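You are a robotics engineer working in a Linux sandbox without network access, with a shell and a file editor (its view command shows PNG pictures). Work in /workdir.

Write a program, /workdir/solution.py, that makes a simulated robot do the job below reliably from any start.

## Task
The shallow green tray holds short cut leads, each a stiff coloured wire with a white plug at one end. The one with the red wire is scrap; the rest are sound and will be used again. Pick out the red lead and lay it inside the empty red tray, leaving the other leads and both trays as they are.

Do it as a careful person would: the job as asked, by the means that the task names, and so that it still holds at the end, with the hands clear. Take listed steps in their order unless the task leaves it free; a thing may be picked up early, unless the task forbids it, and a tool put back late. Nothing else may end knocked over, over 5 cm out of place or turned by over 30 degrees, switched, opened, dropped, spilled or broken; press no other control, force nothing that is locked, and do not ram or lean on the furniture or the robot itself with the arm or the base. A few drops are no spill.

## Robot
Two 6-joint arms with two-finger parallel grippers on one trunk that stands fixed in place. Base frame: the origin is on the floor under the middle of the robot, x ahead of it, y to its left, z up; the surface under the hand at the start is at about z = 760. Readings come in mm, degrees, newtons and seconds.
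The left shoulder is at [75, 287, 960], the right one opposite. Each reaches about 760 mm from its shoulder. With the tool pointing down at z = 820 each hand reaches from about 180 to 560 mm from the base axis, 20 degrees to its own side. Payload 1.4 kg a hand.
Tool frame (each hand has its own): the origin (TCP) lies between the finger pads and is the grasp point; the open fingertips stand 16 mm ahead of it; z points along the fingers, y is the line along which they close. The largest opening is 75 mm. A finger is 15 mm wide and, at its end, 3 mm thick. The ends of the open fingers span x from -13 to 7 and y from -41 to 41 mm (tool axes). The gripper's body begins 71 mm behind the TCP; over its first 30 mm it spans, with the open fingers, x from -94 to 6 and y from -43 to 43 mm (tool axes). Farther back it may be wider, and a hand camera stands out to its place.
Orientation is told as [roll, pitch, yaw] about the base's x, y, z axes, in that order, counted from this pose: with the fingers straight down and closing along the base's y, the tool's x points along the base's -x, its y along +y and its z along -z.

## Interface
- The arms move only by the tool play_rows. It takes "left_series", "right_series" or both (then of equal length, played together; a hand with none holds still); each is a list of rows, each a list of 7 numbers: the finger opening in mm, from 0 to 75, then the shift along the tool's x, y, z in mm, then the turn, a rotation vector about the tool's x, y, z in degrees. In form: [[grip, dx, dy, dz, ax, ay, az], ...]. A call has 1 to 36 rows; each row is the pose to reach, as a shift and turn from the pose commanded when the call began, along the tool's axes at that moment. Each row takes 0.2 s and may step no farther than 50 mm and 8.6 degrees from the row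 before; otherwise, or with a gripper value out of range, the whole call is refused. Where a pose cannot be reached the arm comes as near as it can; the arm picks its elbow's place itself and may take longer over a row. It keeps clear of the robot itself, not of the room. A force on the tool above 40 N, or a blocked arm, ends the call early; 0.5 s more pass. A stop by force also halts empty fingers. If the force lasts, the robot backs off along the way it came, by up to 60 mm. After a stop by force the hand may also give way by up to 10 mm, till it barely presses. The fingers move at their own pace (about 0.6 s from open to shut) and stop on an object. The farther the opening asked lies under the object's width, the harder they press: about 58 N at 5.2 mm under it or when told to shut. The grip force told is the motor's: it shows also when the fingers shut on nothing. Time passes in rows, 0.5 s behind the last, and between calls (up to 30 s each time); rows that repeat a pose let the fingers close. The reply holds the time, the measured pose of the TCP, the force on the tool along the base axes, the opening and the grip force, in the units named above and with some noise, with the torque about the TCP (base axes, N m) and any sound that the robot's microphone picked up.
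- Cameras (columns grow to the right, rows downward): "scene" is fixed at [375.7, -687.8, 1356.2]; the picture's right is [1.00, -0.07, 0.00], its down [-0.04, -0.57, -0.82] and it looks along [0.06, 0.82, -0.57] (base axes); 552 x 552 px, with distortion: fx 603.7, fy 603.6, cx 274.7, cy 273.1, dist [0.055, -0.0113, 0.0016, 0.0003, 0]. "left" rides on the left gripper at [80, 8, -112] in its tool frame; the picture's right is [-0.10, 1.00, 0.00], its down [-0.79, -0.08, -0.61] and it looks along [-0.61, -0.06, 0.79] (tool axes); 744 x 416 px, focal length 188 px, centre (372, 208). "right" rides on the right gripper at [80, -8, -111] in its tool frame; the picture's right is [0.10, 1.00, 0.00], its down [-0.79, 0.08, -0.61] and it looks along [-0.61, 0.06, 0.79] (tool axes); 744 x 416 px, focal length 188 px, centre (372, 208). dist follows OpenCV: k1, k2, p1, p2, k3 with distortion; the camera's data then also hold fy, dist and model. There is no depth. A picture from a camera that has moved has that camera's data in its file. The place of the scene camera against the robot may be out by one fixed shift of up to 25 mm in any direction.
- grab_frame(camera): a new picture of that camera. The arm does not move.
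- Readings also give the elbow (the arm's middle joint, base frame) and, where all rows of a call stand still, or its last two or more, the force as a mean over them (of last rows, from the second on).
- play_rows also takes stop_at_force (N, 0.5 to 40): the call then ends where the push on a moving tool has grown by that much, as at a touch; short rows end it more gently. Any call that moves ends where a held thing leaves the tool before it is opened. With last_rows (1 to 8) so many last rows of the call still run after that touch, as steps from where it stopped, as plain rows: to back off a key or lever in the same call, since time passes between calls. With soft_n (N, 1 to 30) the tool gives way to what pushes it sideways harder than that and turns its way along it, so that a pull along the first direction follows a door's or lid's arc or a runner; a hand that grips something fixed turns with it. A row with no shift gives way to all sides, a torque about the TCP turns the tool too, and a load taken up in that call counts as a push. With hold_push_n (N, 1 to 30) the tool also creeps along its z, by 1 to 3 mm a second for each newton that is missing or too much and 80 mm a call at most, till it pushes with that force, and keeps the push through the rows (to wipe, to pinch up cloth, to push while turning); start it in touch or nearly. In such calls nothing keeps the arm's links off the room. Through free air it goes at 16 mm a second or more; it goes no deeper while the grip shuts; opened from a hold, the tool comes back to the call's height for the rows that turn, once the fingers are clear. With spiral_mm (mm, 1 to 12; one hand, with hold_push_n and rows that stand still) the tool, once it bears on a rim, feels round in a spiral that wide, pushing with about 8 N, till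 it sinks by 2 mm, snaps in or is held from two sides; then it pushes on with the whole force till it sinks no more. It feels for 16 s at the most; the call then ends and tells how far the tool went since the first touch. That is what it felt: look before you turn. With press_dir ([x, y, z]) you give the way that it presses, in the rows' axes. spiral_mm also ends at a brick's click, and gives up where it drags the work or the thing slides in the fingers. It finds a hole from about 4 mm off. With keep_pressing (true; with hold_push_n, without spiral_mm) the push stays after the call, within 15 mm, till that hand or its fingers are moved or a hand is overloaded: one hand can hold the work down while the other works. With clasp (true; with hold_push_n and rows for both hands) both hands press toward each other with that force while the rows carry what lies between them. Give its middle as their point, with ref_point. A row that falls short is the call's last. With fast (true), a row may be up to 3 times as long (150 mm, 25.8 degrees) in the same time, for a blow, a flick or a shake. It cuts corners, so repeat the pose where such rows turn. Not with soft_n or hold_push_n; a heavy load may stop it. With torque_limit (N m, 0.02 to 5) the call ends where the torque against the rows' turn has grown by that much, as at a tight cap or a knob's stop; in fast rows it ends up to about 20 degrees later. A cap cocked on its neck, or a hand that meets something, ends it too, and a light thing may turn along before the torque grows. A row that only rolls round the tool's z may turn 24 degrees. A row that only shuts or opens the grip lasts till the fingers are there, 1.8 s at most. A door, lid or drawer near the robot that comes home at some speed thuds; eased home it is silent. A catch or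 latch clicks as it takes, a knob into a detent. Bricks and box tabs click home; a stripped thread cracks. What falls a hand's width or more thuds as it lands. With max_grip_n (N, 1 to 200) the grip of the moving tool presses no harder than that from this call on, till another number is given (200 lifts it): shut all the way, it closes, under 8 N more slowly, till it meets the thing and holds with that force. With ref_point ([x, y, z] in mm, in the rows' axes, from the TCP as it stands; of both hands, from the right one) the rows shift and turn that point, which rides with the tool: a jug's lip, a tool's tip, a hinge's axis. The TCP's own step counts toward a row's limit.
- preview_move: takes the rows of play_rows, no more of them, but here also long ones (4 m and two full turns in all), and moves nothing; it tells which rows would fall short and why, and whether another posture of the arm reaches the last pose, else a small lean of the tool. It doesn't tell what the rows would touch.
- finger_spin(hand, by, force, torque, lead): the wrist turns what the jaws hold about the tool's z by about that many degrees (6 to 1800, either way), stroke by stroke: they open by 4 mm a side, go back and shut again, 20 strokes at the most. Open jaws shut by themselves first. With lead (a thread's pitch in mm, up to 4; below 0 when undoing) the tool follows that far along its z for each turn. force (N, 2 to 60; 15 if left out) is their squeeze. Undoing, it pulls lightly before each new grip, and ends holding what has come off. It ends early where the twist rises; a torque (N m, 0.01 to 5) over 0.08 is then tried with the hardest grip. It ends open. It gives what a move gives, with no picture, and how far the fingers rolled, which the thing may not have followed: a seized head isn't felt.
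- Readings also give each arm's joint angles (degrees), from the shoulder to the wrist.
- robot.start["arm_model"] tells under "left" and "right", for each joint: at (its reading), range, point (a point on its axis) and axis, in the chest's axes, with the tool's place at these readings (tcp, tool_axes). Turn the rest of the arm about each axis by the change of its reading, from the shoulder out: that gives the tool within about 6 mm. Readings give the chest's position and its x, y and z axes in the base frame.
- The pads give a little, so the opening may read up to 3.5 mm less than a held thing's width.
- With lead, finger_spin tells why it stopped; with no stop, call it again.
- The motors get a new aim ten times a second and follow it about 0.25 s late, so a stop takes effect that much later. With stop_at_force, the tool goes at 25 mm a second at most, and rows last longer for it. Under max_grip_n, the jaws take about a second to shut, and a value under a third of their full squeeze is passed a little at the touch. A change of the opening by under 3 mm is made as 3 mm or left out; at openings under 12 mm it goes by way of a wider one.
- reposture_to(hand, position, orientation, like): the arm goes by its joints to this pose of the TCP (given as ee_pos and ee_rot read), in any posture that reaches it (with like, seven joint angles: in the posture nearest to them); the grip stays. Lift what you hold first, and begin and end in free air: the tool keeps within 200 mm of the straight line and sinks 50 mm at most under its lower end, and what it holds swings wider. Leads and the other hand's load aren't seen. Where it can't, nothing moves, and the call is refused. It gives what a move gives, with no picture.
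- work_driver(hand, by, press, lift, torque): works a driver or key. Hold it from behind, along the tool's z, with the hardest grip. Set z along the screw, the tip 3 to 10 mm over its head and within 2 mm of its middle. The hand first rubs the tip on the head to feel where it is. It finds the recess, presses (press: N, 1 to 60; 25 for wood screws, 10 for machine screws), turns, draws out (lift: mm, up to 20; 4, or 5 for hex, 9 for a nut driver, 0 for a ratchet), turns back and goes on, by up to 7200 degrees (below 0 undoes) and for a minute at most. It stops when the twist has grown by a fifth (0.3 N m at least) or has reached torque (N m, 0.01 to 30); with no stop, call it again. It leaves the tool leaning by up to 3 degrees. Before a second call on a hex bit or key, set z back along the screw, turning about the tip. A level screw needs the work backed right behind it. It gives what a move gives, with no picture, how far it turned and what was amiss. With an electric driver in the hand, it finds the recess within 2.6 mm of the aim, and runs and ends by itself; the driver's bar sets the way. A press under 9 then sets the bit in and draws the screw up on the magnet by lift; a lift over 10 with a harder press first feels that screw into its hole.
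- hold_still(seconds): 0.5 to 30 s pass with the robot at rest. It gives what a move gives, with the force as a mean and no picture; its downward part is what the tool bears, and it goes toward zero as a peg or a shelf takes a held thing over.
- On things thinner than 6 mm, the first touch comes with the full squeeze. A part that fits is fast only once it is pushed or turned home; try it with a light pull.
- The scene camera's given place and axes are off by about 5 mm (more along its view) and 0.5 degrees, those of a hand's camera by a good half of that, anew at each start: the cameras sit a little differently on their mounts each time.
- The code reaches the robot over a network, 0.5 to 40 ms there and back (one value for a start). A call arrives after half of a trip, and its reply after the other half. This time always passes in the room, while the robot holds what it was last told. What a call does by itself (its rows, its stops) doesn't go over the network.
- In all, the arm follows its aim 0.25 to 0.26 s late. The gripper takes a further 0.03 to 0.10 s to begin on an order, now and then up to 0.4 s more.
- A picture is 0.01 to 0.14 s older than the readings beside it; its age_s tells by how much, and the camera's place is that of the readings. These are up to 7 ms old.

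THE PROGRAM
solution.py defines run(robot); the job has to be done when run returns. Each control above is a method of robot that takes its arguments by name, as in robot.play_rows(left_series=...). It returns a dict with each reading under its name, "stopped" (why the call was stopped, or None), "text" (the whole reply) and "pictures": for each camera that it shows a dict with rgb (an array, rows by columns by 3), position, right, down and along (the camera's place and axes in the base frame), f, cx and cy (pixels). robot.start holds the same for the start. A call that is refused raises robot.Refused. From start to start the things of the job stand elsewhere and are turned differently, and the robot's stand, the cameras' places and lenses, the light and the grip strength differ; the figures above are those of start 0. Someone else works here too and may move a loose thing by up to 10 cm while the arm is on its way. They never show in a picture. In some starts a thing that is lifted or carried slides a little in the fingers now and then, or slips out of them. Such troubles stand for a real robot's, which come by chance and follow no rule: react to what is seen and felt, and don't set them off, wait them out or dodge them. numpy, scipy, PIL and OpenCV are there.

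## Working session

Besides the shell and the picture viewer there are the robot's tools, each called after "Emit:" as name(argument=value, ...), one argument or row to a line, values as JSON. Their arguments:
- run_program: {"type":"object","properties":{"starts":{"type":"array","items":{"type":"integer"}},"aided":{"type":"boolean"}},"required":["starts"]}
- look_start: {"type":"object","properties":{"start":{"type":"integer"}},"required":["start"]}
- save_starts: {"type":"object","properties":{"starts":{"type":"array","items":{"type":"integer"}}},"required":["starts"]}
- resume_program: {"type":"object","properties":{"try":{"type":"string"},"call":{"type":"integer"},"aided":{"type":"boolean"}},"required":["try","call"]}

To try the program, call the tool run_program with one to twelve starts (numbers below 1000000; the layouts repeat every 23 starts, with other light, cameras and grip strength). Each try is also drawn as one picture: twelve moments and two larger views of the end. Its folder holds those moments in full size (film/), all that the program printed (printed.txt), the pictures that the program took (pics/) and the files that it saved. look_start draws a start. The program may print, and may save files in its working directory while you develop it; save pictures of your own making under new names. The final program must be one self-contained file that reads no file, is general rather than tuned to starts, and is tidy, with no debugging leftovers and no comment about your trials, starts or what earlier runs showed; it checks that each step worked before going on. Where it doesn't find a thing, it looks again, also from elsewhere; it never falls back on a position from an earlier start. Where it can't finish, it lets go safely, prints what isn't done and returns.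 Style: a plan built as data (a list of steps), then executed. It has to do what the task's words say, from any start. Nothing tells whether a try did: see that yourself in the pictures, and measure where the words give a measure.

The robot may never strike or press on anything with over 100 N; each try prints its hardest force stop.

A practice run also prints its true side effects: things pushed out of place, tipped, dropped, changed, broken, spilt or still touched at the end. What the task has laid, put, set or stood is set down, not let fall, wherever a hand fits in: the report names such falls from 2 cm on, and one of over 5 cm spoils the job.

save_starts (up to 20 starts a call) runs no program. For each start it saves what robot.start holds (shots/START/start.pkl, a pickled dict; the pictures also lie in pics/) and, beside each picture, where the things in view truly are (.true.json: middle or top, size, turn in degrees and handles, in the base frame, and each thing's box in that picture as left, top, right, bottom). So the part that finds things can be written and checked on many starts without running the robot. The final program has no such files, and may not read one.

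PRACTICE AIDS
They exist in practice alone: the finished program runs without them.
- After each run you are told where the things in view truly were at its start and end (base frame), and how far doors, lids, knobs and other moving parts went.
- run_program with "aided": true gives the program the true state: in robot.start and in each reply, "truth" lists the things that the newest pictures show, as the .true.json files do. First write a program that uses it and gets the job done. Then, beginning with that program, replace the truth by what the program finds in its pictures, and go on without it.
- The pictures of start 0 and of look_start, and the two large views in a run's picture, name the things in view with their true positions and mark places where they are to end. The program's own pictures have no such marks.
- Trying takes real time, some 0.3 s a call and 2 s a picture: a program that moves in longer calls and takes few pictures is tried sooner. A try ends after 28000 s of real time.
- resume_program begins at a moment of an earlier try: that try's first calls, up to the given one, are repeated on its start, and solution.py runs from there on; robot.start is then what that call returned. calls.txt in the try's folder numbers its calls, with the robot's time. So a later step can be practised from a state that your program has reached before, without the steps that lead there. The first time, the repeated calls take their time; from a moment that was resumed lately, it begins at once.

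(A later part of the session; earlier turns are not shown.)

```bash
cd /workdir && ls && cat main.py
```

```text
dev
main.py
pics
runs
shots
solution.py
start0
"""Pick the red lead out of the green tray and lay it in the red tray.

The motor readings miss the hand's true pose by millimetres and degrees, so every
hand picture is levelled against a tray's rim, the camera is located against the
fingers that it sees, and all fine moves are made from what that camera measures.
Lengths are in mm, angles in degrees, forces in N.
"""
import copy
import itertools
from collections import namedtuple

import cv2
import numpy as np
from scipy.spatial.transform import Rotation

# ---------------------------------------------------------------- the things

TABLE = 760.0
BENCH = ((140, 1000), (-520, 520))      # x and y range in which things are looked for
TRAY_FLOOR, TRAY_RIM, TRAY_LIP, TRAY_INSET = 4.0, 12.0, 10.0, 8.5
TrayKind = namedtuple("TrayKind", "name channel half height")
GREEN = TrayKind("green tray", 1, np.array([100.0, 110.0]), 20.0)
RED = TrayKind("red tray", 0, np.array([120.0, 100.0]), 45.0)

# A lead's frame sits in the middle of its plug, with x along the wire and z up.
PLUG = np.array([15.0, 9.0, 8.0])       # half sizes
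WIRE_RADIUS, WIRE_END, LEAD_END = 3.0, 112.0, 125.0

# ---------------------------------------------------------------- the robot

UP = np.array([0.0, 0.0, 1.0])
FINGERS_DOWN = np.diag([-1.0, 1.0, -1.0])
# Tool frame; y counts outward from a finger's inner face.
FINGERTIP = np.array([7.0, 0.0, 16.0])
FINGER_OUTLINE = np.array([(-41.7, 0, -35), (-3.6, 0, 16), (7, 1.4, 16), (7, 5, -6), (7, 16.4, -38)])
FINGER_ROOT = np.array([(7, 30, -71), (-60, 0, -60), (-60, 30, -71)])
CAMERA, CAMERA_RADIUS = np.array([80.0, 0.0, -112.0]), 20.0
WIDE, NARROW, SHUT = 75.0, 33.0, 0.0    # finger openings
GRIP_FORCE = 35.0
TOUCH_FORCE = 10.0
TILTS = (20, 24, 28, 32, 36, 39, 42)    # leaning the fingers forward lengthens the reach
PARK = np.array([270.0, 340.0, 1020.0])
CARRY_HEIGHT = TABLE + RED.height + 35  # of the plug's middle
ATTEMPTS = 6


class Trouble(Exception):
    """A step did not work."""


# ---------------------------------------------------------------- geometry

def turn(x=0.0, y=0.0, z=0.0):
    """The rotation with this rotation vector."""
    return cv2.Rodrigues(np.radians([x, y, z], dtype=float))[0]


class Pose:
    """A place and an orientation; `a @ b` chains poses, `a(points)` maps points."""

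    def __init__(self, at, axes=np.eye(3)):
        self.at, self.axes = np.array(at, float), np.array(axes, float)

    def __call__(self, points):
        return np.asarray(points) @ self.axes.T + self.at

    def __matmul__(self, other):
        return Pose(self(other.at), self.axes @ other.axes)

    def inverse(self):
        return Pose(-self.at @ self.axes, self.axes.T)

    def shifted(self, shift):
        return Pose(self.at + shift, self.axes)

    @property
    def yaw(self):
        return np.degrees(np.arctan2(self.axes[1, 0], self.axes[0, 0]))


def levelling(error, pivot):
    """The correction for a (height, roll, pitch) error, turning about `pivot`."""
    axes = turn(error[1], error[2])
    return Pose(pivot - axes @ pivot + error[0] * UP, axes)


def depth_inside(kind, tray, points):
    """How far inside a tray's walls the points lie, seen from above."""
    return (kind.half - TRAY_RIM - np.abs(tray.inverse()(points)[..., :2])).min(-1)


# ---------------------------------------------------------------- pictures

class View:
    """An undistorted picture and the pose of its camera."""

    def __init__(self, picture):
        self.lens = np.array([[picture["f"], 0, picture["cx"] - 0.5],
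                              [0, picture.get("fy", picture["f"]), picture["cy"] - 0.5], [0, 0, 1]])
        rgb = np.ascontiguousarray(picture["rgb"])
        if picture.get("dist") is not None:
            rgb = cv2.undistort(rgb, self.lens, np.asarray(picture["dist"], float))
        self.rgb = rgb.astype(np.float32)
        self.pose = Pose(picture["position"], np.column_stack([picture[k] for k in ("right", "down", "along")]))

    def moved(self, motion):
        view = copy.copy(self)
        view.pose = motion @ self.pose
        return view

    def project(self, points):
        rays = self.pose.inverse()(points) @ self.lens.T
        return rays[..., :2] / np.maximum(rays[..., 2:], 1e-3)

    def ground(self, z):
        """Where each pixel's ray meets height z, and whether that is on the bench."""
        rows, columns = np.indices(self.rgb.shape[:2])
        rays = np.stack([columns, rows, np.ones_like(rows)], -1) @ np.linalg.inv(self.lens).T @ self.pose.axes.T
        points = self.pose.at + rays * (z - self.pose.at[2]) / np.minimum(rays[..., 2:], -1e-6)
        low, high = np.transpose(BENCH)
        return points, ((points[..., :2] > low) & (points[..., :2] < high)).all(-1)

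    def excess(self, channel):
        """By how much one colour outweighs the other two."""
        return self.rgb[..., channel] - np.delete(self.rgb, channel, -1).max(-1)

    def redness(self):
        """0 for anything not red, 1 for clearly red, whatever the brightness."""
        return np.clip(self.excess(0) / (self.rgb[..., 0] + 20) / 0.35, 0, 1)


def sample(image, pixels):
    pixels = pixels.astype(np.float32)
    return cv2.remap(image, pixels[..., 0], pixels[..., 1], cv2.INTER_LINEAR, borderMode=cv2.BORDER_REPLICATE)


class Edges:
    """Points on a model's edges. Each edge is (start, end, outward, weight per feature image),
    and the features are expected to fall off in the outward direction."""

    def __init__(self, edges, count):
        start, end, outward, weights = (np.array(column, float) for column in zip(*edges))
        span = (end - start)[:, None]
        on = start[:, None] + span * ((np.arange(count) + 0.5) / count)[:, None]
        self.points = np.stack([on, on + 0.001 * span, on + 0.05 * outward[:, None]]).reshape(3, -1, 3)
        self.weights = np.repeat(weights, count, 0)

    def fit(self, draw, features, guess, spread, scales):
        """Find the parameters at which draw(parameters, points) lays the edges on the picture's.

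        `spread` is how far each parameter may be from `guess`; `scales` are the search widths in
        pixels, coarse to fine. Returns the parameters and the mean edge contrast (0 to 1)."""
        random = np.random.default_rng(0)
        spread, found = np.array(spread, float), np.zeros(len(guess))
        size = features[0].shape[::-1]
        score = 0.0
        for scale in scales:
            values = guess + found * spread
            on, ahead, outward = draw(values, self.points)
            seen = ((on > 2) & (on < np.subtract(size, 3))).all(1)
            if seen.mean() < 0.4:
                return values, 0.0
            normal = (ahead - on)[:, ::-1] * (1, -1)
            normal *= (np.sign(((outward - on) * normal).sum(1)) / (np.hypot(*normal.T) + 1e-12))[:, None]
            slope = np.column_stack([((draw(values + 0.01 * step, self.points[0]) - on) * normal).sum(1) / 0.01
                                     for step in np.diag(spread)])[seen]
            across = on[seen, None] + normal[seen, None] * (np.arange(-72, 73) * scale / 8)[:, None]
            table = 0
            for feature, weights in zip(features, self.weights[seen].T / self.weights[seen].sum()):
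                profile = sample(cv2.GaussianBlur(feature, (0, 0), scale / 2), across)
                fall = profile[:, :-16] - profile[:, 16:]
                table = table + np.maximum(fall / (np.abs(fall) + 1), -0.2) * weights[:, None]
            table[:, [0, -1]] = 0
            shape = np.linalg.cholesky(np.linalg.inv(slope.T @ slope / len(slope) / scale ** 2 + np.eye(len(found))))
            best = np.zeros(len(found))
            for radius in (1.5, 1.0, 0.7, 0.45, 0.3, 0.2, 0.12, 0.07):
                trials = best + radius * random.standard_normal((300, len(found))) @ shape.T
                bins = np.clip(np.rint(trials @ slope.T * 8 / scale) + 64, 0, 128).astype(int)
                scores = table[np.arange(len(slope)), bins].sum(1) - 0.004 * ((found + trials) ** 2).sum(1)
                best, score = trials[np.argsort(scores)[-8:]].mean(0), scores.max()
            found = found + best
        return guess + found * spread, score


def camera_offset(view, tool, gap):
    """Where the hand camera sits against its stated place (tool axes), from the fingers' outlines."""
    edges = []
    for side in (1, -1):
        corners = (FINGER_OUTLINE + (0, gap / 2, 0)) * (1, side, 1)
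        edges += [(corners[i], corners[i + 1], (0, side * way, 0), [1]) for i, way in enumerate((-1, -1, 1, 1))]
    brightest, local = view.rgb.max(-1), view.moved(tool.inverse())
    dark_grey = (2 * view.rgb.min(-1) - 3 * brightest) / 25
    return Edges(edges, 14).fit(lambda offset, points: local.project(points - offset),
                                [dark_grey], np.zeros(3), (3, 3, 3), (5, 3, 2, 1.2, 1.2))


def tray_edges(kind, eye):
    """The edges of a tray that show from `eye` (tray frame); weights are for shading and outline."""
    edges = []
    outline = 1.0 if kind is RED else 0.0   # a green outline is unreliable on a green bench
    for axis, sign in itertools.product((0, 1), (1, -1)):
        out, along = sign * np.eye(3)[axis], np.eye(3)[1 - axis]
        away = eye @ out - kind.half[axis]
        lip_shows = away > 10
        foot_shows = lip_shows and TRAY_INSET * (eye[2] - kind.height) < 0.8 * away * (kind.height - TRAY_LIP)
        lines = [(0, kind.height, out, (1, outline * (not lip_shows))), (TRAY_RIM, kind.height, -out, (0.5, 0))]
        if lip_shows:
            lines.append((0, kind.height - TRAY_LIP, -UP, (0.7, outline * (not foot_shows))))
        if foot_shows:
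            lines.append((TRAY_INSET, 0, -UP, (0.4, outline)))
        for inset, z, outward, weights in lines:
            middle, reach = out * (kind.half[axis] - inset) + z * UP, along * (kind.half[1 - axis] - inset)
            edges.append((middle - reach, middle + reach, outward, weights))
    return Edges(edges, 24)


def tray_patch(view, kind):
    """The pixels of the largest patch in a tray's colour, and where they lie at rim height."""
    points, on_bench = view.ground(TABLE + kind.height)
    if not on_bench.any():
        return on_bench, points
    if kind is RED:
        mask = cv2.morphologyEx(np.uint8(on_bench & (view.redness() > 0.4)), cv2.MORPH_OPEN, np.ones((7, 7)))
    else:
        green = cv2.GaussianBlur(view.excess(1), (0, 0), 1)
        mask = np.uint8(on_bench & (green > max(30, 0.58 * np.percentile(green[on_bench], 99.5))))
    joined = cv2.dilate(mask, np.ones((9, 9)))
    labels = cv2.connectedComponents(joined)[1]
    return (labels == np.bincount(labels[mask > 0], minlength=1).argmax()) & (mask > 0), points


def tray_guesses(view, kind):
    """Rough poses (x, y, yaw) that lay the tray over its patch, which may be partly hidden."""
    mask, points = tray_patch(view, kind)
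    if mask.sum() < 300:
        return []
    middle, size, angle = cv2.minAreaRect(points[mask][:, :2].astype(np.float32))
    guesses = []
    for quarter, corner in itertools.product((0, 1), ((0, 0), (1, 1), (1, -1), (-1, 1), (-1, -1))):
        spare = np.array(size) / 2 - np.roll(kind.half, quarter)
        guesses.append((*(middle + turn(z=angle)[:2, :2] @ (spare * corner)), angle + 90 * quarter))
    return guesses


Sighting = namedtuple("Sighting", "tray error score")


def find_tray(view, kind, pivot, error, doubt, expected=None):
    """A tray's pose together with the view's (height, roll, pitch) error about `pivot`, or None."""
    features = [(view.rgb[..., kind.channel] + 2 * view.excess(kind.channel)) / 60, 4 * view.redness()]

    def place(values):
        return Pose((values[0], values[1], TABLE), turn(z=values[2]))

    def draw(values, points):
        return view.moved(levelling(values[3:], pivot)).project(place(values)(points))

    def fit(values, scales):
        edges = tray_edges(kind, place(values).inverse()(view.pose.at))
        return edges.fit(draw, features, np.r_[values[:3], error], (25, 25, 6, *doubt), scales)

    guesses = tray_guesses(view.moved(levelling(error, pivot)), kind)
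    if expected is not None:
        guesses.append((*expected.at[:2], expected.yaw))
    rough = sorted((fit(guess, (12, 8, 5, 3)) for guess in guesses), key=lambda result: -result[1])
    fine = [fit(values, (8, 5, 3, 2, 1.2, 1.2)) for values, _ in rough[:3]]
    values, score = max(fine, key=lambda result: result[1], default=(None, 0))
    return Sighting(place(values), values[3:], score) if score > 0.36 else None


def lead_edges():
    """The top of the plug (first feature) and the sides of the wire (second feature)."""
    x, y, z = PLUG
    edges = []
    for side in (1, -1):
        edges += [((side * x, -y, z), (side * x, y, z), (side, 0, 0), (1, 0)),
                  ((-x, side * y, z), (x, side * y, z), (0, side, 0), (1, 0)),
                  ((40, side * WIRE_RADIUS, 0), (WIRE_END - 5, side * WIRE_RADIUS, 0), (0, side, 0), (0, 2))]
    return Edges(edges, 12)


def fit_lead(view, guess, scales=(4, 3, 2, 1.2, 1.2)):
    """Refine the pose of the lead lying near `guess`; returns it with its score."""
    def place(values):
        return guess @ Pose((values[0], values[1], 0), turn(z=values[2]))

    features = [view.rgb.min(-1) / 30, (view.rgb[..., 0] - view.rgb[..., 1]) / 40]
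    values, score = lead_edges().fit(lambda values, points: view.project(place(values)(points)),
                                     features, np.zeros(3), (8, 6, 5), scales)
    return place(values), score


def lead_guess(view, z):
    """The pose at height z where a thin red line best meets a white plug, and how well (0 to 1)."""
    cell, cells = 2.0, 560
    on_bench = view.ground(z)[1]
    red = view.redness() * on_bench
    darkest = view.rgb.min(-1)
    white = np.clip((2.5 * darkest - 1.5 * view.rgb.max(-1)) / 110, 0, 1) * on_bench
    best = (0.0, None)
    for yaw in range(0, 180, 4):
        axes = turn(z=yaw)
        grid = Pose(np.r_[np.mean(BENCH, 1), z] - axes @ (cell * cells / 2, cell * cells / 2, 0), axes)

        def flatten(image, height, patch):
            local = view.pose.inverse() @ grid.shifted(height * UP)
            warp = view.lens @ np.column_stack([cell * local.axes[:, :2], local.at])
            flags = cv2.INTER_LINEAR | cv2.WARP_INVERSE_MAP
            return cv2.blur(cv2.warpPerspective(image, warp, (cells, cells), flags=flags), patch)

        line = flatten(red, 0, (41, 1))
        line -= np.maximum(np.roll(line, 5, 0), np.roll(line, -5, 0))
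        plug = flatten(white, PLUG[2], (13, 7))
        for way in (1, -1):
            match = plug * np.roll(line, -way * 33, 1)
            _, score, _, (column, row) = cv2.minMaxLoc(match)
            if score > best[0]:
                best = (score, grid @ Pose((cell * column, cell * row, 0), turn(z=90 - 90 * way)))
    return best[::-1]


def find_lead(view, trays):
    """The red lead's pose, lying in one of the trays or on the bench, or None."""
< truncated lines 332-351 >
... and pitch that the readings miss
        self.offsets = []                   # measurements of the camera's place on its mount
        model = robot.start["arm_model"][hand]
        joints = np.array(model["point"]) + robot.start["chest position"]
        tool = Pose(np.add(model["tcp"], robot.start["chest position"]), np.transpose(model["tool_axes"]))
        self.base = np.r_[joints[0, :2], joints[1, 2]]
        self.shoulder_out = np.linalg.norm(joints[1] - self.base)
        self.length = np.linalg.norm(joints[3] - joints[1]) + np.linalg.norm(joints[4] - joints[3])
        self.wrist_link = (joints[4] - joints[5]) @ -tool.axes[:, 2]
        self.wrist = tool.inverse()(joints[4]) + self.wrist_link * UP

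    @property
    def gap(self):
        return self.reply[self.hand + "_finger_gap"]

    @property
    def reading(self):
        angles = Rotation.from_euler("xyz", self.reply[self.hand + "_ee_rot"], degrees=True)
        return Pose(self.reply[self.hand + "_ee_pos"], angles.as_matrix() @ FINGERS_DOWN)

    @property
    def pose(self):
        return levelling(self.error, self.reading.at) @ self.reading

    def spare_reach(self, places, axes):
        """How much farther the arm could stretch with the tool at these places."""
        axes = turn(*self.error[1:]).T @ axes
        wrist = places - self.error[0] * UP + axes @ self.wrist - self.base
        out = np.hypot(wrist[..., 0], wrist[..., 1])
        lean = np.arctan2(wrist[..., :2] @ axes[:2, 2] / out, -axes[2, 2])
        return self.length - np.hypot(out - self.shoulder_out - self.wrist_link * np.sin(lean),
                                      wrist[..., 2] + self.wrist_link * np.cos(lean))

    def rows_to(self, goal, step):
        way = self.pose.inverse() @ goal
        angles = Rotation.from_matrix(way.axes).as_rotvec(degrees=True)
        count = int(np.clip(np.ceil(max(np.linalg.norm(way.at) / step, np.linalg.norm(angles) / 6)), 1, 35))
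        shares = [*(np.arange(1, count + 1) / count), 1.0]
        return [[self.grip, *(share * np.r_[way.at, angles]).tolist()] for share in shares]

    def play(self, rows, **options):
        try:
            self.reply = self.robot.play_rows(**{self.hand + "_series": rows}, **options)
        except self.robot.Refused as refusal:
            raise Trouble(f"the {self.hand} arm refused a move ({refusal})") from None
        return self.reply["stopped"]

    def move(self, goal, step=30.0, within=20.0):
        """Go straight to `goal` through free air."""
        for _ in range(3):
            stopped = self.play(self.rows_to(goal, step))
            if stopped:
                raise Trouble(f"the {self.hand} arm was stopped ({stopped})")
            if np.linalg.norm(self.pose.at - goal.at) < within:
                return
        if np.linalg.norm(self.pose.at - goal.at) > max(within, 12):
            raise Trouble(f"the {self.hand} arm fell short of its goal")

    def feel(self, goal):
        """Go slowly to `goal`; tells whether a touch ended the move."""
        return bool(self.play(self.rows_to(goal, 5.0), stop_at_force=TOUCH_FORCE))

    def set_grip(self, opening, **options):
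        self.grip = opening
        self.play([[opening, 0, 0, 0, 0, 0, 0]] * 4, **options)

    def rise(self, z):
        """Go straight up, if the tool is lower than z."""
        if self.pose.at[2] < z:
            self.move(self.pose.shifted((z - self.pose.at[2]) * UP), step=15.0)

    def park(self):
        self.rise(TABLE + 150)
        self.move(Pose(PARK * (1, self.side, 1), FINGERS_DOWN), step=40.0)

    def look(self):
        """A picture from the hand camera, placed against the fingers but not yet levelled."""
        view = View(self.robot.grab_frame(camera=self.hand)["pictures"][self.hand])
        if self.gap > WIDE - 5:
            offset, score = camera_offset(view, self.reading, self.gap)
            if score > 0.45:
                self.offsets.append(offset)
        offset = np.median(self.offsets, 0) if self.offsets else np.zeros(3)
        return view.moved(Pose(self.reading.axes @ offset))


def grasp(tilt):
    """The tool's pose in the lead's frame, with the fingertips low on the sides of the plug."""
    axes = turn(y=-tilt) @ FINGERS_DOWN
    return Pose((4 - PLUG[2]) * UP - axes @ FINGERTIP, axes)


Placing = namedtuple("Placing", "merit lead")


def best_placing(arm, tray, hold, pitches=(0,), rolls=(0,)):
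    """Where to lay the lead, held with the tool at `hold` in its frame, or None.

    Weighs room from the tray's walls against the arm's spare reach, and prefers the lead level."""
    lead_points = np.array([*itertools.product(*zip(PLUG, -PLUG)), (LEAD_END, 0, -WIRE_RADIUS)])
    finger = np.vstack([np.linspace(FINGER_OUTLINE[2], FINGER_OUTLINE[4], 10),
                        np.linspace(FINGER_OUTLINE[4], FINGER_ROOT[0], 6),
                        np.linspace(FINGER_OUTLINE[1], FINGER_ROOT[2], 10)]) + (0, NARROW / 2, 0)
    body = np.vstack([lead_points, hold(finger), hold(finger * (1, -1, 1))])
    room = RED.half - TRAY_RIM
    spots = np.array([(x, y, 0) for x in np.arange(-room[0], room[0], 4) for y in np.arange(-room[1], room[1], 4)])
    best = None
    for yaw, pitch, roll in itertools.product(range(-40, 41, 8), pitches, rolls):
        axes = turn(z=yaw) @ turn(y=-pitch) @ turn(x=roll)
        points = body @ axes.T
        height = TRAY_FLOOR - points[:, 2].min()
        low = (points[points[:, 2] + height < RED.height + 8] @ tray.axes)[:, :2]
        clear = np.minimum(room - spots[:, :2] - low.max(0), room + spots[:, :2] + low.min(0)).min(1)
        plugs = tray(spots + height * UP)
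        tool = Pose((0, 0, 0), axes) @ hold
        spare = np.minimum(*(arm.spare_reach(plugs + tool.at + lift * UP, tool.axes) for lift in (0, 55)))
        camera = plugs + tool(CAMERA)
        near_rim = np.abs(depth_inside(RED, tray, camera) + TRAY_RIM / 2) < TRAY_RIM + CAMERA_RADIUS + 15
        below = TABLE + np.where(near_rim, RED.height, GREEN.height)
        usable = (clear > 5) & (spare > 3) & (camera[:, 2] - CAMERA_RADIUS > below + 5)
        merit = -40 * np.exp(-clear / 12) - 40 * np.exp(-spare / 14) - 0.6 * abs(pitch) - 0.3 * abs(roll)
        merit = np.where(usable, merit - 0.03 * abs(yaw), -np.inf)
        if usable.any() and (best is None or merit.max() > best.merit):
            best = Placing(merit.max(), Pose(plugs[merit.argmax()], axes))
    return best


# ---------------------------------------------------------------- the job

class Job:
    """What is known so far, and the steps of the plan."""

    def __init__(self, robot):
        self.robot = robot
        self.arms = [Arm(robot, hand) for hand in ("left", "right")]
        self.arm = None
        self.trays = {}
        self.lead = None        # where the lead lies, or lay before it was picked up
        self.tilt = None
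        self.hold = None        # the tool's pose in the lead's frame while the lead is held

    def scene_view(self):
        """A scene picture, corrected by the trays that it shows."""
        view = View(self.robot.grab_frame(camera="scene")["pictures"]["scene"])
        pivot, error = view.pose.at, np.zeros(3)
        self.trays = {}
        for kind in (RED, GREEN):
            seen = find_tray(view, kind, pivot, error, (12, 0.3, 0.3) if not self.trays else (0.1, 0.01, 0.01))
            print("scene", kind.name, seen and (seen.tray.at.round(), round(seen.tray.yaw), seen.error.round(1), round(seen.score, 2)))  # DEV
            if seen:
                self.trays[kind], error = seen.tray, seen.error
        return view.moved(levelling(error, pivot))

    def hand_view(self, kind):
        """A hand picture, levelled against this tray; also tells whether the tray was seen."""
        arm = self.arm
        view = arm.look()
        seen = find_tray(view, kind, arm.reading.at, arm.error, (6, 3, 3), self.trays.get(kind))
        print("hand", kind.name, seen and (seen.tray.at.round(), round(seen.tray.yaw), seen.error.round(1), round(seen.score, 2)))  # DEV
        if seen:
            self.trays[kind], arm.error = seen.tray, seen.error
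        return view.moved(levelling(arm.error, arm.reading.at)), bool(seen)

    def choose(self, arms):
        """Choose the arm and the tilt of the grasp that suit the red tray's place."""
        options = []
        for arm, tilt in itertools.product(arms, TILTS):
            placing = best_placing(arm, self.trays[RED], grasp(tilt), rolls=(0, -12, 12))
            if placing:
                options.append((placing.merit - 0.012 * (tilt - TILTS[0]) ** 2, arm, tilt))
        merit, self.arm, self.tilt = max(options, key=lambda option: option[0], default=(0, None, TILTS[-1]))
        self.arm = self.arm or max(arms, key=lambda arm: arm.side * self.trays[RED].at[1])
        print("choose", self.arm.hand, self.tilt, round(merit, 1))  # DEV

    def survey(self):
        for _ in range(2):
            view = self.scene_view()
            self.lead = find_lead(view, self.trays)
            print("scene lead", self.lead and (self.lead.at.round(), round(self.lead.yaw)))  # DEV
            if self.lead and RED in self.trays:
                return
            for arm in self.arms:
                arm.park()
        raise Trouble("the red lead or the red tray is not to be seen")

    def make_room(self):
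        self.choose(self.arms)
        for arm in self.arms:
            if arm is not self.arm:
                arm.park()

    def above_lead(self, height):
        return (self.lead @ grasp(self.tilt)).shifted(height * UP)

    def relocate_lead(self):
        view, _ = self.hand_view(GREEN)
        self.lead = find_lead(view, self.trays)
        if self.lead is None:
            raise Trouble("the hand camera does not see the red lead")
        miss = self.lead.inverse()(self.arm.pose.at) - grasp(self.tilt).at
        print("  lead", self.lead.at.round(1), round(self.lead.yaw, 1), "miss", miss.round(1))  # DEV
        return miss

    def inspect(self):
        self.arm.grip = WIDE
        self.arm.move(self.above_lead(120))
        green = self.trays.get(GREEN)
        self.relocate_lead()
        print("  mount", np.round(self.arm.offsets, 1))  # DEV
        if green:
            self.trays[RED] = self.trays[RED].shifted(self.trays[GREEN].at - green.at)
        self.choose([self.arm])

    def line_up(self):
        self.arm.grip = NARROW
        height = 60
        for _ in range(8):
            self.arm.move(self.above_lead(height), step=15.0)
            miss = self.relocate_lead()
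            if height < 60 and abs(miss[0]) < 5 and abs(miss[1]) < 2.5:
                return
            height = 26 if np.hypot(*miss[:2]) < 15 else 60
        raise Trouble("the fingers would not line up with the plug")

    def take(self):
        arm = self.arm
        for _ in range(3):
            touched = arm.feel(self.above_lead(0))
            miss = self.lead.inverse()(arm.pose.at) - grasp(self.tilt).at
            print("  down", touched, miss.round(1), arm.reply[arm.hand + "_ft_force"])  # DEV
            if miss[2] < 2.5:
                break
        view, _ = self.hand_view(GREEN)
        lead, score = fit_lead(view, self.lead)
        print("  at grasp", (lead.inverse()(arm.pose.at) - grasp(self.tilt).at).round(1), round(score, 2))  # DEV
        arm.set_grip(SHUT, max_grip_n=GRIP_FORCE)
        print("  gap", arm.gap, arm.reply[arm.hand + "_finger_force"])  # DEV
        self.check_grip()
        tool = self.lead.inverse() @ arm.pose
        self.hold = Pose(tool.at * (1, 0, 1), grasp(self.tilt).axes)

    def check_grip(self):
        if abs(self.arm.gap - 2 * PLUG[1]) > 5:
            self.hold = None
            raise Trouble("the plug is not between the fingers")

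    def carry_to(self, lead, **options):
        self.arm.move(lead @ self.hold, **options)
        self.check_grip()

    def lift(self):
        self.carry_to(self.lead.shifted((CARRY_HEIGHT - self.lead.at[2]) * UP), step=15.0, within=7.0)
        self.arm.look()  # DEV

    def placing(self):
        placing = best_placing(self.arm, self.trays[RED], self.hold, (0, 4, 8), (0, -10, 10, -20, 20))
        if placing is None:
            raise Trouble("the red tray is out of reach")
        lead = placing.lead
        print("  placing", round(placing.merit, 1), lead.at.round(), Rotation.from_matrix(lead.axes).as_euler("ZYX", degrees=True).round())  # DEV
        return lead

    def carry(self):
        goal = self.placing()
        self.carry_to(goal.shifted((CARRY_HEIGHT - goal.at[2]) * UP - 30 * goal.axes[:, 0] * (1, 1, 0)), step=20.0)
        for _ in range(4):
            if not self.hand_view(RED)[1]:
                raise Trouble("the hand camera does not see the red tray")
            self.goal = self.placing()
            here = self.arm.pose @ self.hold.inverse()
            if np.hypot(*(here.at - self.goal.at)[:2]) < 8:
                return
            self.carry_to(self.goal.shifted(55 * UP), step=15.0)
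        raise Trouble("the lead would not line up over the red tray")

    def set_down(self):
        arm = self.arm
        for _ in range(3):
            touched = arm.feel(self.goal @ self.hold)
            miss = (arm.pose @ self.hold.inverse()).at - self.goal.at
            print("  down", touched, miss.round(1), arm.reply[arm.hand + "_ft_force"])  # DEV
            self.check_grip()
            if miss[2] < 2:
                break
        self.hand_view(RED)

    def let_go(self):
        self.hold = None
        self.arm.set_grip(NARROW)
        self.arm.rise(CARRY_HEIGHT)

    def confirm(self):
        self.hand_view(RED)
        arm = self.arm
        arm.grip = WIDE
        arm.move(Pose(self.goal.at * (1, 1, 0) + (-130, 0, 940), turn(y=-20) @ FINGERS_DOWN))
        self.hand_view(RED)
        arm.park()
        self.scene_view()

    def back_off(self):
        if self.arm:
            self.arm.look()  # DEV
            self.arm.set_grip(NARROW)
            self.arm.park()


PLAN = [
    ("find the red lead and the red tray", Job.survey),
    ("choose an arm and move the other aside", Job.make_room),
    ("look at the lead from above", Job.inspect),
    ("line the fingers up with the plug", Job.line_up),
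    ("take the plug", Job.take),
    ("lift the lead out", Job.lift),
    ("carry it over the red tray", Job.carry),
    ("set it down", Job.set_down),
    ("let go", Job.let_go),
    ("check that it lies in the red tray", Job.confirm),
]


def run(robot):
    job = Job(robot)
    for _ in range(ATTEMPTS):
        try:
            for name, step in PLAN:
                print("--", name, job.arms[0].reply["time_s"])  # DEV
                step(job)
        except Trouble as trouble:
            print(f"Could not {name}: {trouble}.")
            job.back_off()
        else:
            print("Done: the red lead lies in the red tray.")
            return
    print("Not done: the red lead is not in the red tray.")
```

```bash
cd /workdir && cat dev/build.sh dev/recorder.py dev/t7.py && cat dev/kin.py
```

```text
cd /workdir
if [ "$1" = final ]; then grep -v '# DEV$' main.py > solution.py; else cat main.py dev/recorder.py > solution.py; fi
python3 -c "import solution"


class _Recorder:
    def __init__(self, robot):
        self._r, self.start, self.Refused, self.log = robot, robot.start, robot.Refused, [("start", {}, dict(robot.start))]
    def __getattr__(self, name):
        def call(**kw):
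            r = getattr(self._r, name)(**kw)
            self.log.append((name, kw, dict(r)))
            odd = [l for l in r["text"].split("\n") if not l.startswith(("left_", "right_", "time_s", "chest", "taken")) and "joints allow" not in l]
            if odd or r["stopped"]: print("  ! call", len(self.log) - 1, r["stopped"], odd)
            return r
        return call
_run = run
def run(robot):
    import pickle, io, contextlib, traceback
    rec = _Recorder(robot); buf = io.StringIO()
    np.set_printoptions(suppress=True, linewidth=200, legacy="1.25")
    try:
        with contextlib.redirect_stdout(buf): _run(rec)
    except Exception: buf.write(traceback.format_exc()); print(traceback.format_exc()[-400:])
    open("trace.txt", "w").write(buf.getvalue())
    pickle.dump(rec.log, open("log.pkl", "wb"))
    print("\n".join(l[:200] for l in buf.getvalue().split("\n") if l.startswith(("Could", "Done", "Not", "  !"))))
import pickle,sys,json,time; sys.path.insert(0,'.')
from main import *
import main
np.set_printoptions(suppress=True,precision=1,linewidth=200,legacy='1.25')
class Fake:
    def __init__(s,d): s.start=d
    def grab_frame(s,camera): return s.start
import io,contextlib
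for s in range(40):
    d=pickle.load(open(f'shots/{s}/start.pkl','rb'))
    T=json.load(open(f'shots/{s}/pics/000_scene.true.json'))['things']
    rd=[t for t in T if t['name']=='red reject tray'][0]; c=np.array(T[0]['centre'])
    J=Job(Fake(d)); t=time.time(); b=io.StringIO()
    with contextlib.redirect_stdout(b): v=J.scene_view()
    sc=[l.split()[-1] for l in b.getvalue().strip().split('\n')]
    g,m=lead_guess(v,772); l,ls=fit_lead(v,g); t=time.time()-t
    R=J.trays.get(RED); G=J.trays.get(GREEN); b=io.StringIO()
    if R:
        with contextlib.redirect_stdout(b): J.choose(J.arms)
    print(s,'red',R and (R.at-rd['top'])[:2],R and round((R.yaw-rd['yaw']+90)%180-90),'green',G and (G.at-c)[:2],G and round((G.yaw+90)%180-90),*sc,'lead',(l.at-c+[55,0,0])[:2],round(l.yaw),'%.2f %.2f %.1fs'%(m,ls,t),b.getvalue().strip()[7:])
import pickle, numpy as np
from scipy.spatial.transform import Rotation as Rot
from scipy.optimize import least_squares
DOWN=np.diag([-1.,1,-1])
class Arm:
    def __init__(s,m,chest):
        s.at=np.array(m['at']); s.rng=np.array(m['range']); s.pt=np.array(m['point'])+chest; s.ax=np.array(m['axis'])
        s.tcp=np.array(m['tcp'])+chest; s.R=np.array(m['tool_axes']).T
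        s.idx=[i for i in range(7) if s.rng[i,1]>s.rng[i,0]]
    def fk(s,q,pts=False):
        R=np.eye(3); t=np.zeros(3); P=[]
        for k,i in enumerate(s.idx):
            P.append(R@s.pt[i]+t)
            r=Rot.from_rotvec(s.ax[i]/np.linalg.norm(s.ax[i])*np.radians(q[k]-s.at[i])).as_matrix()
            t=t+R@(s.pt[i]-r@s.pt[i]); R=R@r
        if pts: return R@s.tcp+t,R@s.R,P
        return R@s.tcp+t,R@s.R
    def ik(s,p,R,q0=None):
        lo,hi=s.rng[s.idx].T
        q0=np.clip(s.at[s.idx] if q0 is None else q0,lo+.1,hi-.1)
        def f(q):
            a,b=s.fk(q); return np.r_[a-p,200*Rot.from_matrix(b@R.T).as_rotvec()]
        r=least_squares(f,q0,bounds=(lo,hi),xtol=1e-5,ftol=1e-6)
        return r.x,np.linalg.norm(r.fun)
def ori(yaw,tilt): return Rot.from_euler('ZY',[yaw,-tilt],degrees=True).as_matrix()@DOWN
if __name__=='__main__':
    d=pickle.load(open('shots/0/start.pkl','rb'))
    A=Arm(d['arm_model']['left'],np.array(d['chest position']))
    for z in (783,860):
      for y in (0,150,300):
        for tilt in (0,10,20,25,30,35,40,45):
            ok=[];q=None
            for x in range(220,860,10):
                q1,e=A.ik(np.array([x,y,z]),ori(0,tilt),q)
                if e<1: ok.append((x,q1)); q=q1
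                elif ok: break
            print(z,y,tilt,ok[0][0],ok[0][1].round(),ok[-1][0],ok[-1][1].round())
```

```bash
cd /workdir && sed -n 328,355p main.py && python3 - <<'E'
import re
s=open('main.py').read()
s=s.replace('''TrayKind = namedtuple("TrayKind", "name channel half height")
GREEN = TrayKind("green tray", 1, np.array([100.0, 110.0]), 20.0)
RED = TrayKind("red tray", 0, np.array([120.0, 100.0]), 45.0)
''','''

class TrayKind:
    def __init__(self, name, channel, size):
        self.name, self.channel, self.half, self.height = name, channel, np.array(size[:2]) / 2, size[2]


GREEN = TrayKind("green tray", 1, (200, 220, 20))
RED = TrayKind("red tray", 0, (240, 200, 45))
''')
open('main.py','w').write(s)
E
nproc; time python3 dev/t7.py
```

```text
        lead = lead.shifted(-TRAY_FLOOR * UP)
    lead, score = fit_lead(view, lead)
    return lead if score > 0.3 else None


# ---------------------------------------------------------------- the arms

class Arm:
    """One arm. Poses given to and by its methods are true ones, as far as its camera has told."""

    def __init__(self, robot, hand):
        self.robot, self.hand = robot, hand
        self.side = 1 if hand == "left" else -1
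        self.reply = robot.start
        self.grip = self.gap
        self.error = np.zeros(3)            # height, roll and pitch that the readings miss
        self.offsets = []                   # measurements of the camera's place on its mount
        model = robot.start["arm_model"][hand]
        joints = np.array(model["point"]) + robot.start["chest position"]
        tool = Pose(np.add(model["tcp"], robot.start["chest position"]), np.transpose(model["tool_axes"]))
        self.base = np.r_[joints[0, :2], joints[1, 2]]
        self.shoulder_out = np.linalg.norm(joints[1] - self.base)
        self.length = np.linalg.norm(joints[3] - joints[1]) + np.linalg.norm(joints[4] - joints[3])
        self.wrist_link = (joints[4] - joints[5]) @ -tool.axes[:, 2]
        self.wrist = tool.inverse()(joints[4]) + self.wrist_link * UP

    @property
    def gap(self):
2
0 red [-16.5 -15.6] 0 green [-13.8 -14.6] 0 0.6) 0.55) lead [-13. -15.] -3 1.00 0.74 1.3s right 28 -19.1
1 red [ 22.9 -15.2] 0 green [ 25.4 -14.2] 0 0.61) 0.63) lead [ 27.1 -13.4] 0 1.00 0.74 1.2s left 42 -32.8
2 red [-9.5  5.9] -1 green [-6.9  5.7] 0 0.68) 0.63) lead [-5.4  6. ] 0 1.00 0.76 1.2s right 39 -10.2
3 red [  7.9 -16.8] 0 green [  8.5 -18.6] 0 0.67) 0.61) lead [  9.1 -17.1] 3 0.93 0.69 1.2s right 32 -20.5
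4 red [  6.2 -18.2] -1 green [  9.5 -15.2] 0 0.64) 0.64) lead [ 10.6 -14.7] -2 1.00 0.77 1.3s left 28 -18.8
5 red [ -7.4 -17.3] 1 green [ -6.4 -19.2] 0 0.67) 0.66) lead [ -5.1 -18.9] 0 0.99 0.73 1.3s right 24 -8.4
6 red [ -0.9 -10.6] 0 green [  0.6 -10. ] 0 0.62) 0.61) lead [ 1.9 -9.1] 2 0.99 0.70 1.3s left 42 -63.2
7 red [ -4.  -17.4] 0 green [ -0.7 -21.2] 0 0.56) 0.64) lead [  0.6 -21.6] 0 0.99 0.75 1.3s left 28 -10.3
8 red [13.4  0.6] -1 green [16.8  2.2] -1 0.69) 0.66) lead [19.2  3.6] 0 0.99 0.73 1.3s left 42 0
9 red [-13.4   5.8] 0 green [-13.1   6.4] 0 0.71) 0.66) lead [-11.9   6.9] 0 1.00 0.76 1.2s left 28 -16.3
10 red [29.1 -5.6] 0 green [29.7 -5.6] 0 0.67) 0.65) lead [30.2 -5. ] 0 1.00 0.77 1.3s left 42 0
11 red [-13.6   5.5] 0 green [-12.7   7.2] 0 0.67) 0.66) lead [-12.8   7.5] 0 1.00 0.79 1.3s left 42 -11.9
12 red [21.9 -3.4] 0 green [23.5 -3.9] 0 0.67) 0.59) lead [22.8 -4.2] 0 1.00 0.76 1.2s left 36 -26.6
13 red [ 2.3 20.9] 0 green [ 2.3 21.6] 0 0.66) 0.61) lead [ 3.9 22. ] 0 1.00 0.75 1.3s left 32 -16.7
14 red [ 15.3 -16.1] 1 green [  8.2 -19. ] 1 0.66) 0.48) lead [ 14.7 -19.2] 0 1.00 0.75 1.2s right 42 -50.8
15 red [ 9.8 -4.9] 0 green [11.7 -4.4] 0 0.69) 0.68) lead [12.9 -3.3] 0 0.99 0.77 1.3s left 42 -16.0
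16 red [16.3 -3.3] 0 green [17.5 -4. ] 0 0.66) 0.67) lead [18.2 -3.6] 1 1.00 0.71 1.2s right 32 -16.4
17 red [2.1 2.4] 0 green [5.8 4. ] 0 0.59) 0.55) lead [6.4 4. ] -3 0.99 0.72 1.2s left 36 -25.2
18 red [17.8 14.7] 0 green [14.  16.1] 0 0.66) 0.58) lead [17.5 16.2] 0 1.00 0.77 1.2s right 36 -25.7
19 red [28.6  1. ] 1 green [28.7 -1. ] 1 0.7) 0.64) lead [29.7 -1.2] 1 0.99 0.76 1.2s right 42 -24.2
20 red [  2.  -10.7] 0 green [  5.  -10.8] 0 0.67) 0.63) lead [  5.9 -10.9] 0 1.00 0.78 1.2s right 32 -16.1
21 red [19.5 11.9] 0 green [22.3 10.4] 0 0.66) 0.64) lead [23.8 10. ] 0 1.00 0.77 1.2s right 42 -34.5
22 red [ -5.4 -17.9] -1 green [ -6.5 -14.7] 0 0.4) 0.45) lead [ -6.9 -14.5] -2 0.97 0.70 1.2s right 32 -21.8
23 red [ -9.  -16.8] 0 green [-11.3 -17.2] 0 0.65) 0.57) lead [ -8.4 -17.2] 0 1.00 0.72 1.2s right 32 -20.5
24 red [  5.3 -15. ] 0 green [  7.1 -14.3] 0 0.7) 0.6) lead [  6.9 -14.3] 0 1.00 0.70 1.3s left 42 -25.7
25 red [11.5  5.2] 0 green [12.7  5.2] 0 0.71) 0.61) lead [13.3  4.6] 0 1.00 0.74 1.2s right 42 -12.9
26 red [11.1 -0.9] 0 green [13.5 -1.5] 0 0.64) 0.59) lead [14.8 -1.5] -1 1.00 0.77 1.2s right 32 -21.6
27 red [10.3 -7.9] 0 green [12.4 -7.7] 0 0.62) 0.65) lead [14.3 -7.5] -1 1.00 0.76 1.2s left 28 -19.4
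28 red [ 4.1 11.8] 0 green [ 3.8 10.9] 0 0.69) 0.61) lead [ 4.4 10.8] -1 0.99 0.75 1.3s right 32 -9.6
29 red [ 15.  -15.5] 0 green [ 17.3 -17.7] 0 0.66) 0.65) lead [ 18.8 -17.7] 1 1.00 0.75 1.3s right 42 0
30 red [-15.5   9.9] 0 green [-27.8   9.9] 0 0.71) 0.47) lead [-13.3  10.6] 0 1.00 0.76 1.3s left 28 -9.1
31 red [ -1.9 -21.3] -1 green [  0.4 -18.3] -1 0.63) 0.71) lead [  1.8 -17.7] -2 1.00 0.77 1.2s left 42 -62.8
32 red [-5.6 -0.8] 0 green [-18.4  -1. ] 0 0.69) 0.45) lead [-4.8 -0.9] 0 1.00 0.78 1.2s left 28 -18.4
33 red [-18.6   6.9] 0 green [-17.5   5.6] 0 0.71) 0.63) lead [-15.8   6. ] 1 0.97 0.71 1.2s left 42 -36.7
34 red [-18.  -11.2] 0 green [-16.6 -12.6] 1 0.69) 0.66) lead [-15.2 -13.7] 0 1.00 0.79 1.3s left 42 -12.2
35 red [-5.2 20.3] 0 green [-4.4 20.5] 0 0.66) 0.59) lead [-2.  20.9] 0 1.00 0.75 1.2s left 28 -19.2
36 red [-7.8 -1.5] 1 green [-5.4 -3. ] 0 0.64) 0.65) lead [-4.2 -3. ] 0 1.00 0.75 1.2s left 32 -15.3
37 red [11.1  8.8] 1 green [6.2 4.9] 1 0.66) 0.56) lead [12.  5.] 2 0.97 0.74 1.3s left 42 -45.3
38 red [ 26.1 -12.5] 1 green [ 29.1 -14.8] 0 0.68) 0.6) lead [ 31. -15.] 0 1.00 0.73 1.2s left 42 -24.3
39 red [10.9 -6.5] -1 green [11.8 -6.3] -1 0.63) 0.6) lead [13.1 -6.2] 0 1.00 0.78 1.3s right 32 -14.0
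real	1m3.408s
user	1m5.865s
sys	0m1.552s
```

```bash
cd /workdir && sh dev/build.sh && echo ok
```

```text
ok
```

Emit:
run_program(
  starts=[0],
)

```text
start 0: the program ran to its end; ended at 41 s after 32 calls; force stops 0; side effects: none; picture: runs/005_start0/film.png
truly, at the start (base frame, mm): stiff lead middle [450.0, -59.0, 772.0], turned 0.0 degrees; red reject tray top [670.0, -59.0, 764.0], turned 90.0 degrees; stiff lead middle [450.0, -146.0, 772.0], turned 0.0 degrees; stiff lead middle [458.0, -123.0, 772.0], turned 0.0 degrees; crimped lead middle [450.0, -99.0, 772.0], turned 0.0 degrees; stiff lead middle [455.0, 28.0, 772.0], turned 0.0 degrees; stiff lead middle [445.0, 5.0, 772.0], turned 0.0 degrees; crimped lead middle [450.0, -19.0, 772.0], turned 0.0 degrees; gearbox casting middle [456.0, 215.0, 809.0], turned 87.0 degrees; crimped lead tray middle [450.0, -59.0, 770.0], turned 0.0 degrees; gearbox casting middle [457.0, 300.0, 809.0], turned 93.0 degrees; gearbox casting middle [546.0, 212.0, 809.0], turned 84.0 degrees; gearbox casting middle [544.0, 299.0, 809.0], turned 85.0 degrees; gearbox casting middle [455.0, 384.0, 809.0], turned 86.0 degrees; tray middle [500.0, 341.0, 782.0], turned 90.0 degrees
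truly, at the end (base frame, mm): stiff lead middle [684.0, -85.0, 772.0], turned 7.0 degrees; red reject tray top [670.0, -59.0, 764.0], turned 90.0 degrees; gearbox casting middle [455.0, 384.0, 809.0], turned 86.0 degrees; gearbox casting middle [457.0, 300.0, 809.0], turned 93.0 degrees; gearbox casting middle [456.0, 215.0, 809.0], turned 87.0 degrees; gearbox casting middle [457.0, 469.0, 809.0], turned 85.0 degrees; tray middle [500.0, 341.0, 782.0], turned 90.0 degrees; stiff lead middle [450.0, -146.0, 772.0], turned 0.0 degrees; gearbox casting middle [544.0, 299.0, 809.0], turned 85.0 degrees; gearbox casting middle [546.0, 383.0, 809.0], turned 90.0 degrees; stiff lead middle [458.0, -123.0, 772.0], turned 0.0 degrees; gearbox casting middle [545.0, 468.0, 809.0], turned 95.0 degrees; gearbox casting middle [546.0, 212.0, 809.0], turned 84.0 degrees; crimped lead middle [450.0, -99.0, 772.0], turned 0.0 degrees; crimped lead tray middle [450.0, -59.0, 770.0], turned 0.0 degrees; stiff lead middle [455.0, 28.0, 772.0], turned 0.0 degrees
  ! call 21 stopped in row 4 (right hand): the force on the tool changed by as much as was asked; the commanded pose now lies on the row's line, as far along as the tool got ["stopped in row 4 (right 
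  ! call 22 stopped in row 2 (right hand): the force on the tool changed by as much as was asked; the commanded pose now lies on the row's line, as far along as the tool got ["stopped in row 2 (right 
Done: the red lead lies in the red tray.
```

```bash
cd /workdir && cat runs/005_start0/trace.txt; ls runs/005_start0 runs/005_start0/pics
```

```text
-- find the red lead and the red tray 0.0
scene red tray (array([653., -74., 760.]), 90, array([-3.4,  0. ,  0. ]), 0.6)
scene green tray (array([436., -73., 760.]), 0, array([-3.4,  0. ,  0. ]), 0.55)
scene lead (array([382., -74., 772.]), -3)
-- choose an arm and move the other aside 0.0
choose right 28 -19.1
-- look at the lead from above 3.8
hand green tray (array([452., -62., 760.]), 180, array([0.7, 1.2, 0.4]), 0.62)
  lead [397.4 -61.9 772. ] -0.6 miss [-15.8 -11.5 125.7]
  mount [[0.8 0.6 1.2]]
choose right 32 -23.5
-- line the fingers up with the plug 3.8
hand green tray (array([451., -61., 760.]), 180, array([0.7, 1.4, 0.4]), 0.57)
  lead [396.1 -60.4 772. ] -0.8 miss [ 3.7 -3.  59.7]
hand green tray (array([451., -61., 760.]), 179, array([0.7, 1.4, 0.3]), 0.52)
  lead [395.4 -60.8 772. ] -0.6 miss [ 1.3 -0.5 26.4]
-- take the plug 3.8
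  down False [ 0.2 -1.1 -1.5] [-0.9, -1.3, 0.8]
hand green tray (array([451., -61., 760.]), 179, array([0.1, 1.4, 0.1]), 0.44)
  at grasp [-0.2 -2.9 -2.1] 0.52
  gap 17.3 33.3
-- lift the lead out 3.8
-- carry it over the red tray 3.8
  placing -22.9 [ 621. -127.  772.] [0. 0. 0.]
hand red tray (array([672., -61., 760.]), 89, array([ 1.,  1., -0.]), 0.58)
  placing -24.3 [ 623. -125.  772.] [0. 0. 0.]
hand red tray (array([673., -61., 760.]), 89, array([0.8, 1. , 0.1]), 0.58)
  placing -24.6 [624. -96. 776.] [ 8.  0. 20.]
hand red tray (array([673., -60., 760.]), 89, array([ 2.8,  0.6, -0.3]), 0.57)
  placing -25.1 [625. -95. 776.] [ 8.  0. 20.]
-- set it down 3.8
  ! call 21 stopped in row 4 (right hand): the force on the tool changed by as much as was asked; the commanded pose now lies on the row's line, as far along as the tool got ["stopped in row 4 (right hand): the force on the tool changed by as much as was asked; the commanded pose now lies on the row's line, as far along as the tool got"]
  down True [-1.3 -0.5 38.7] [4.0, 0.6, -1.1]
  ! call 22 stopped in row 2 (right hand): the force on the tool changed by as much as was asked; the commanded pose now lies on the row's line, as far along as the tool got ["stopped in row 2 (right hand): the force on the tool changed by as much as was asked; the commanded pose now lies on the row's line, as far along as the tool got"]
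  down True [-1.9 -0.4 34.9] [4.6, 1.0, 0.2]
  down False [ 4.2  0.2 12. ] [-0.2, 0.6, 1.6]
hand red tray (array([674., -59., 760.]), 89, array([ 3.2,  0.7, -0.1]), 0.53)
-- let go 3.8
-- check that it lies in the red tray 3.8
hand red tray (array([673., -59., 760.]), 89, array([ 2.8,  0.5, -0.3]), 0.58)
hand red tray (array([670., -61., 760.]), 90, array([-1.1,  1. , -0.1]), 0.57)
scene red tray (array([653., -75., 760.]), 90, array([-3.1, -0. ,  0. ]), 0.6)
scene green tray (array([436., -73., 760.]), 180, array([-3.1, -0. ,  0. ]), 0.56)
Done: the red lead lies in the red tray.
runs/005_start0:
calls.txt
film
film.png
log.pkl
pics
printed.txt
solution.py
trace.txt

runs/005_start0/pics:
000_left.json
000_left.png
000_right.json
000_right.png
000_scene.json
000_scene.png
001_scene.json
001_scene.png
005_right.json
005_right.png
007_right.json
007_right.png
009_right.json
009_right.png
012_right.json
012_right.png
017_right.json
017_right.png
019_right.json
019_right.png
022_right.json
022_right.png
024_right.json
024_right.png
029_right.json
029_right.png
034_right.json
034_right.png
036_right.json
036_right.png
039_scene.json
039_scene.png
```

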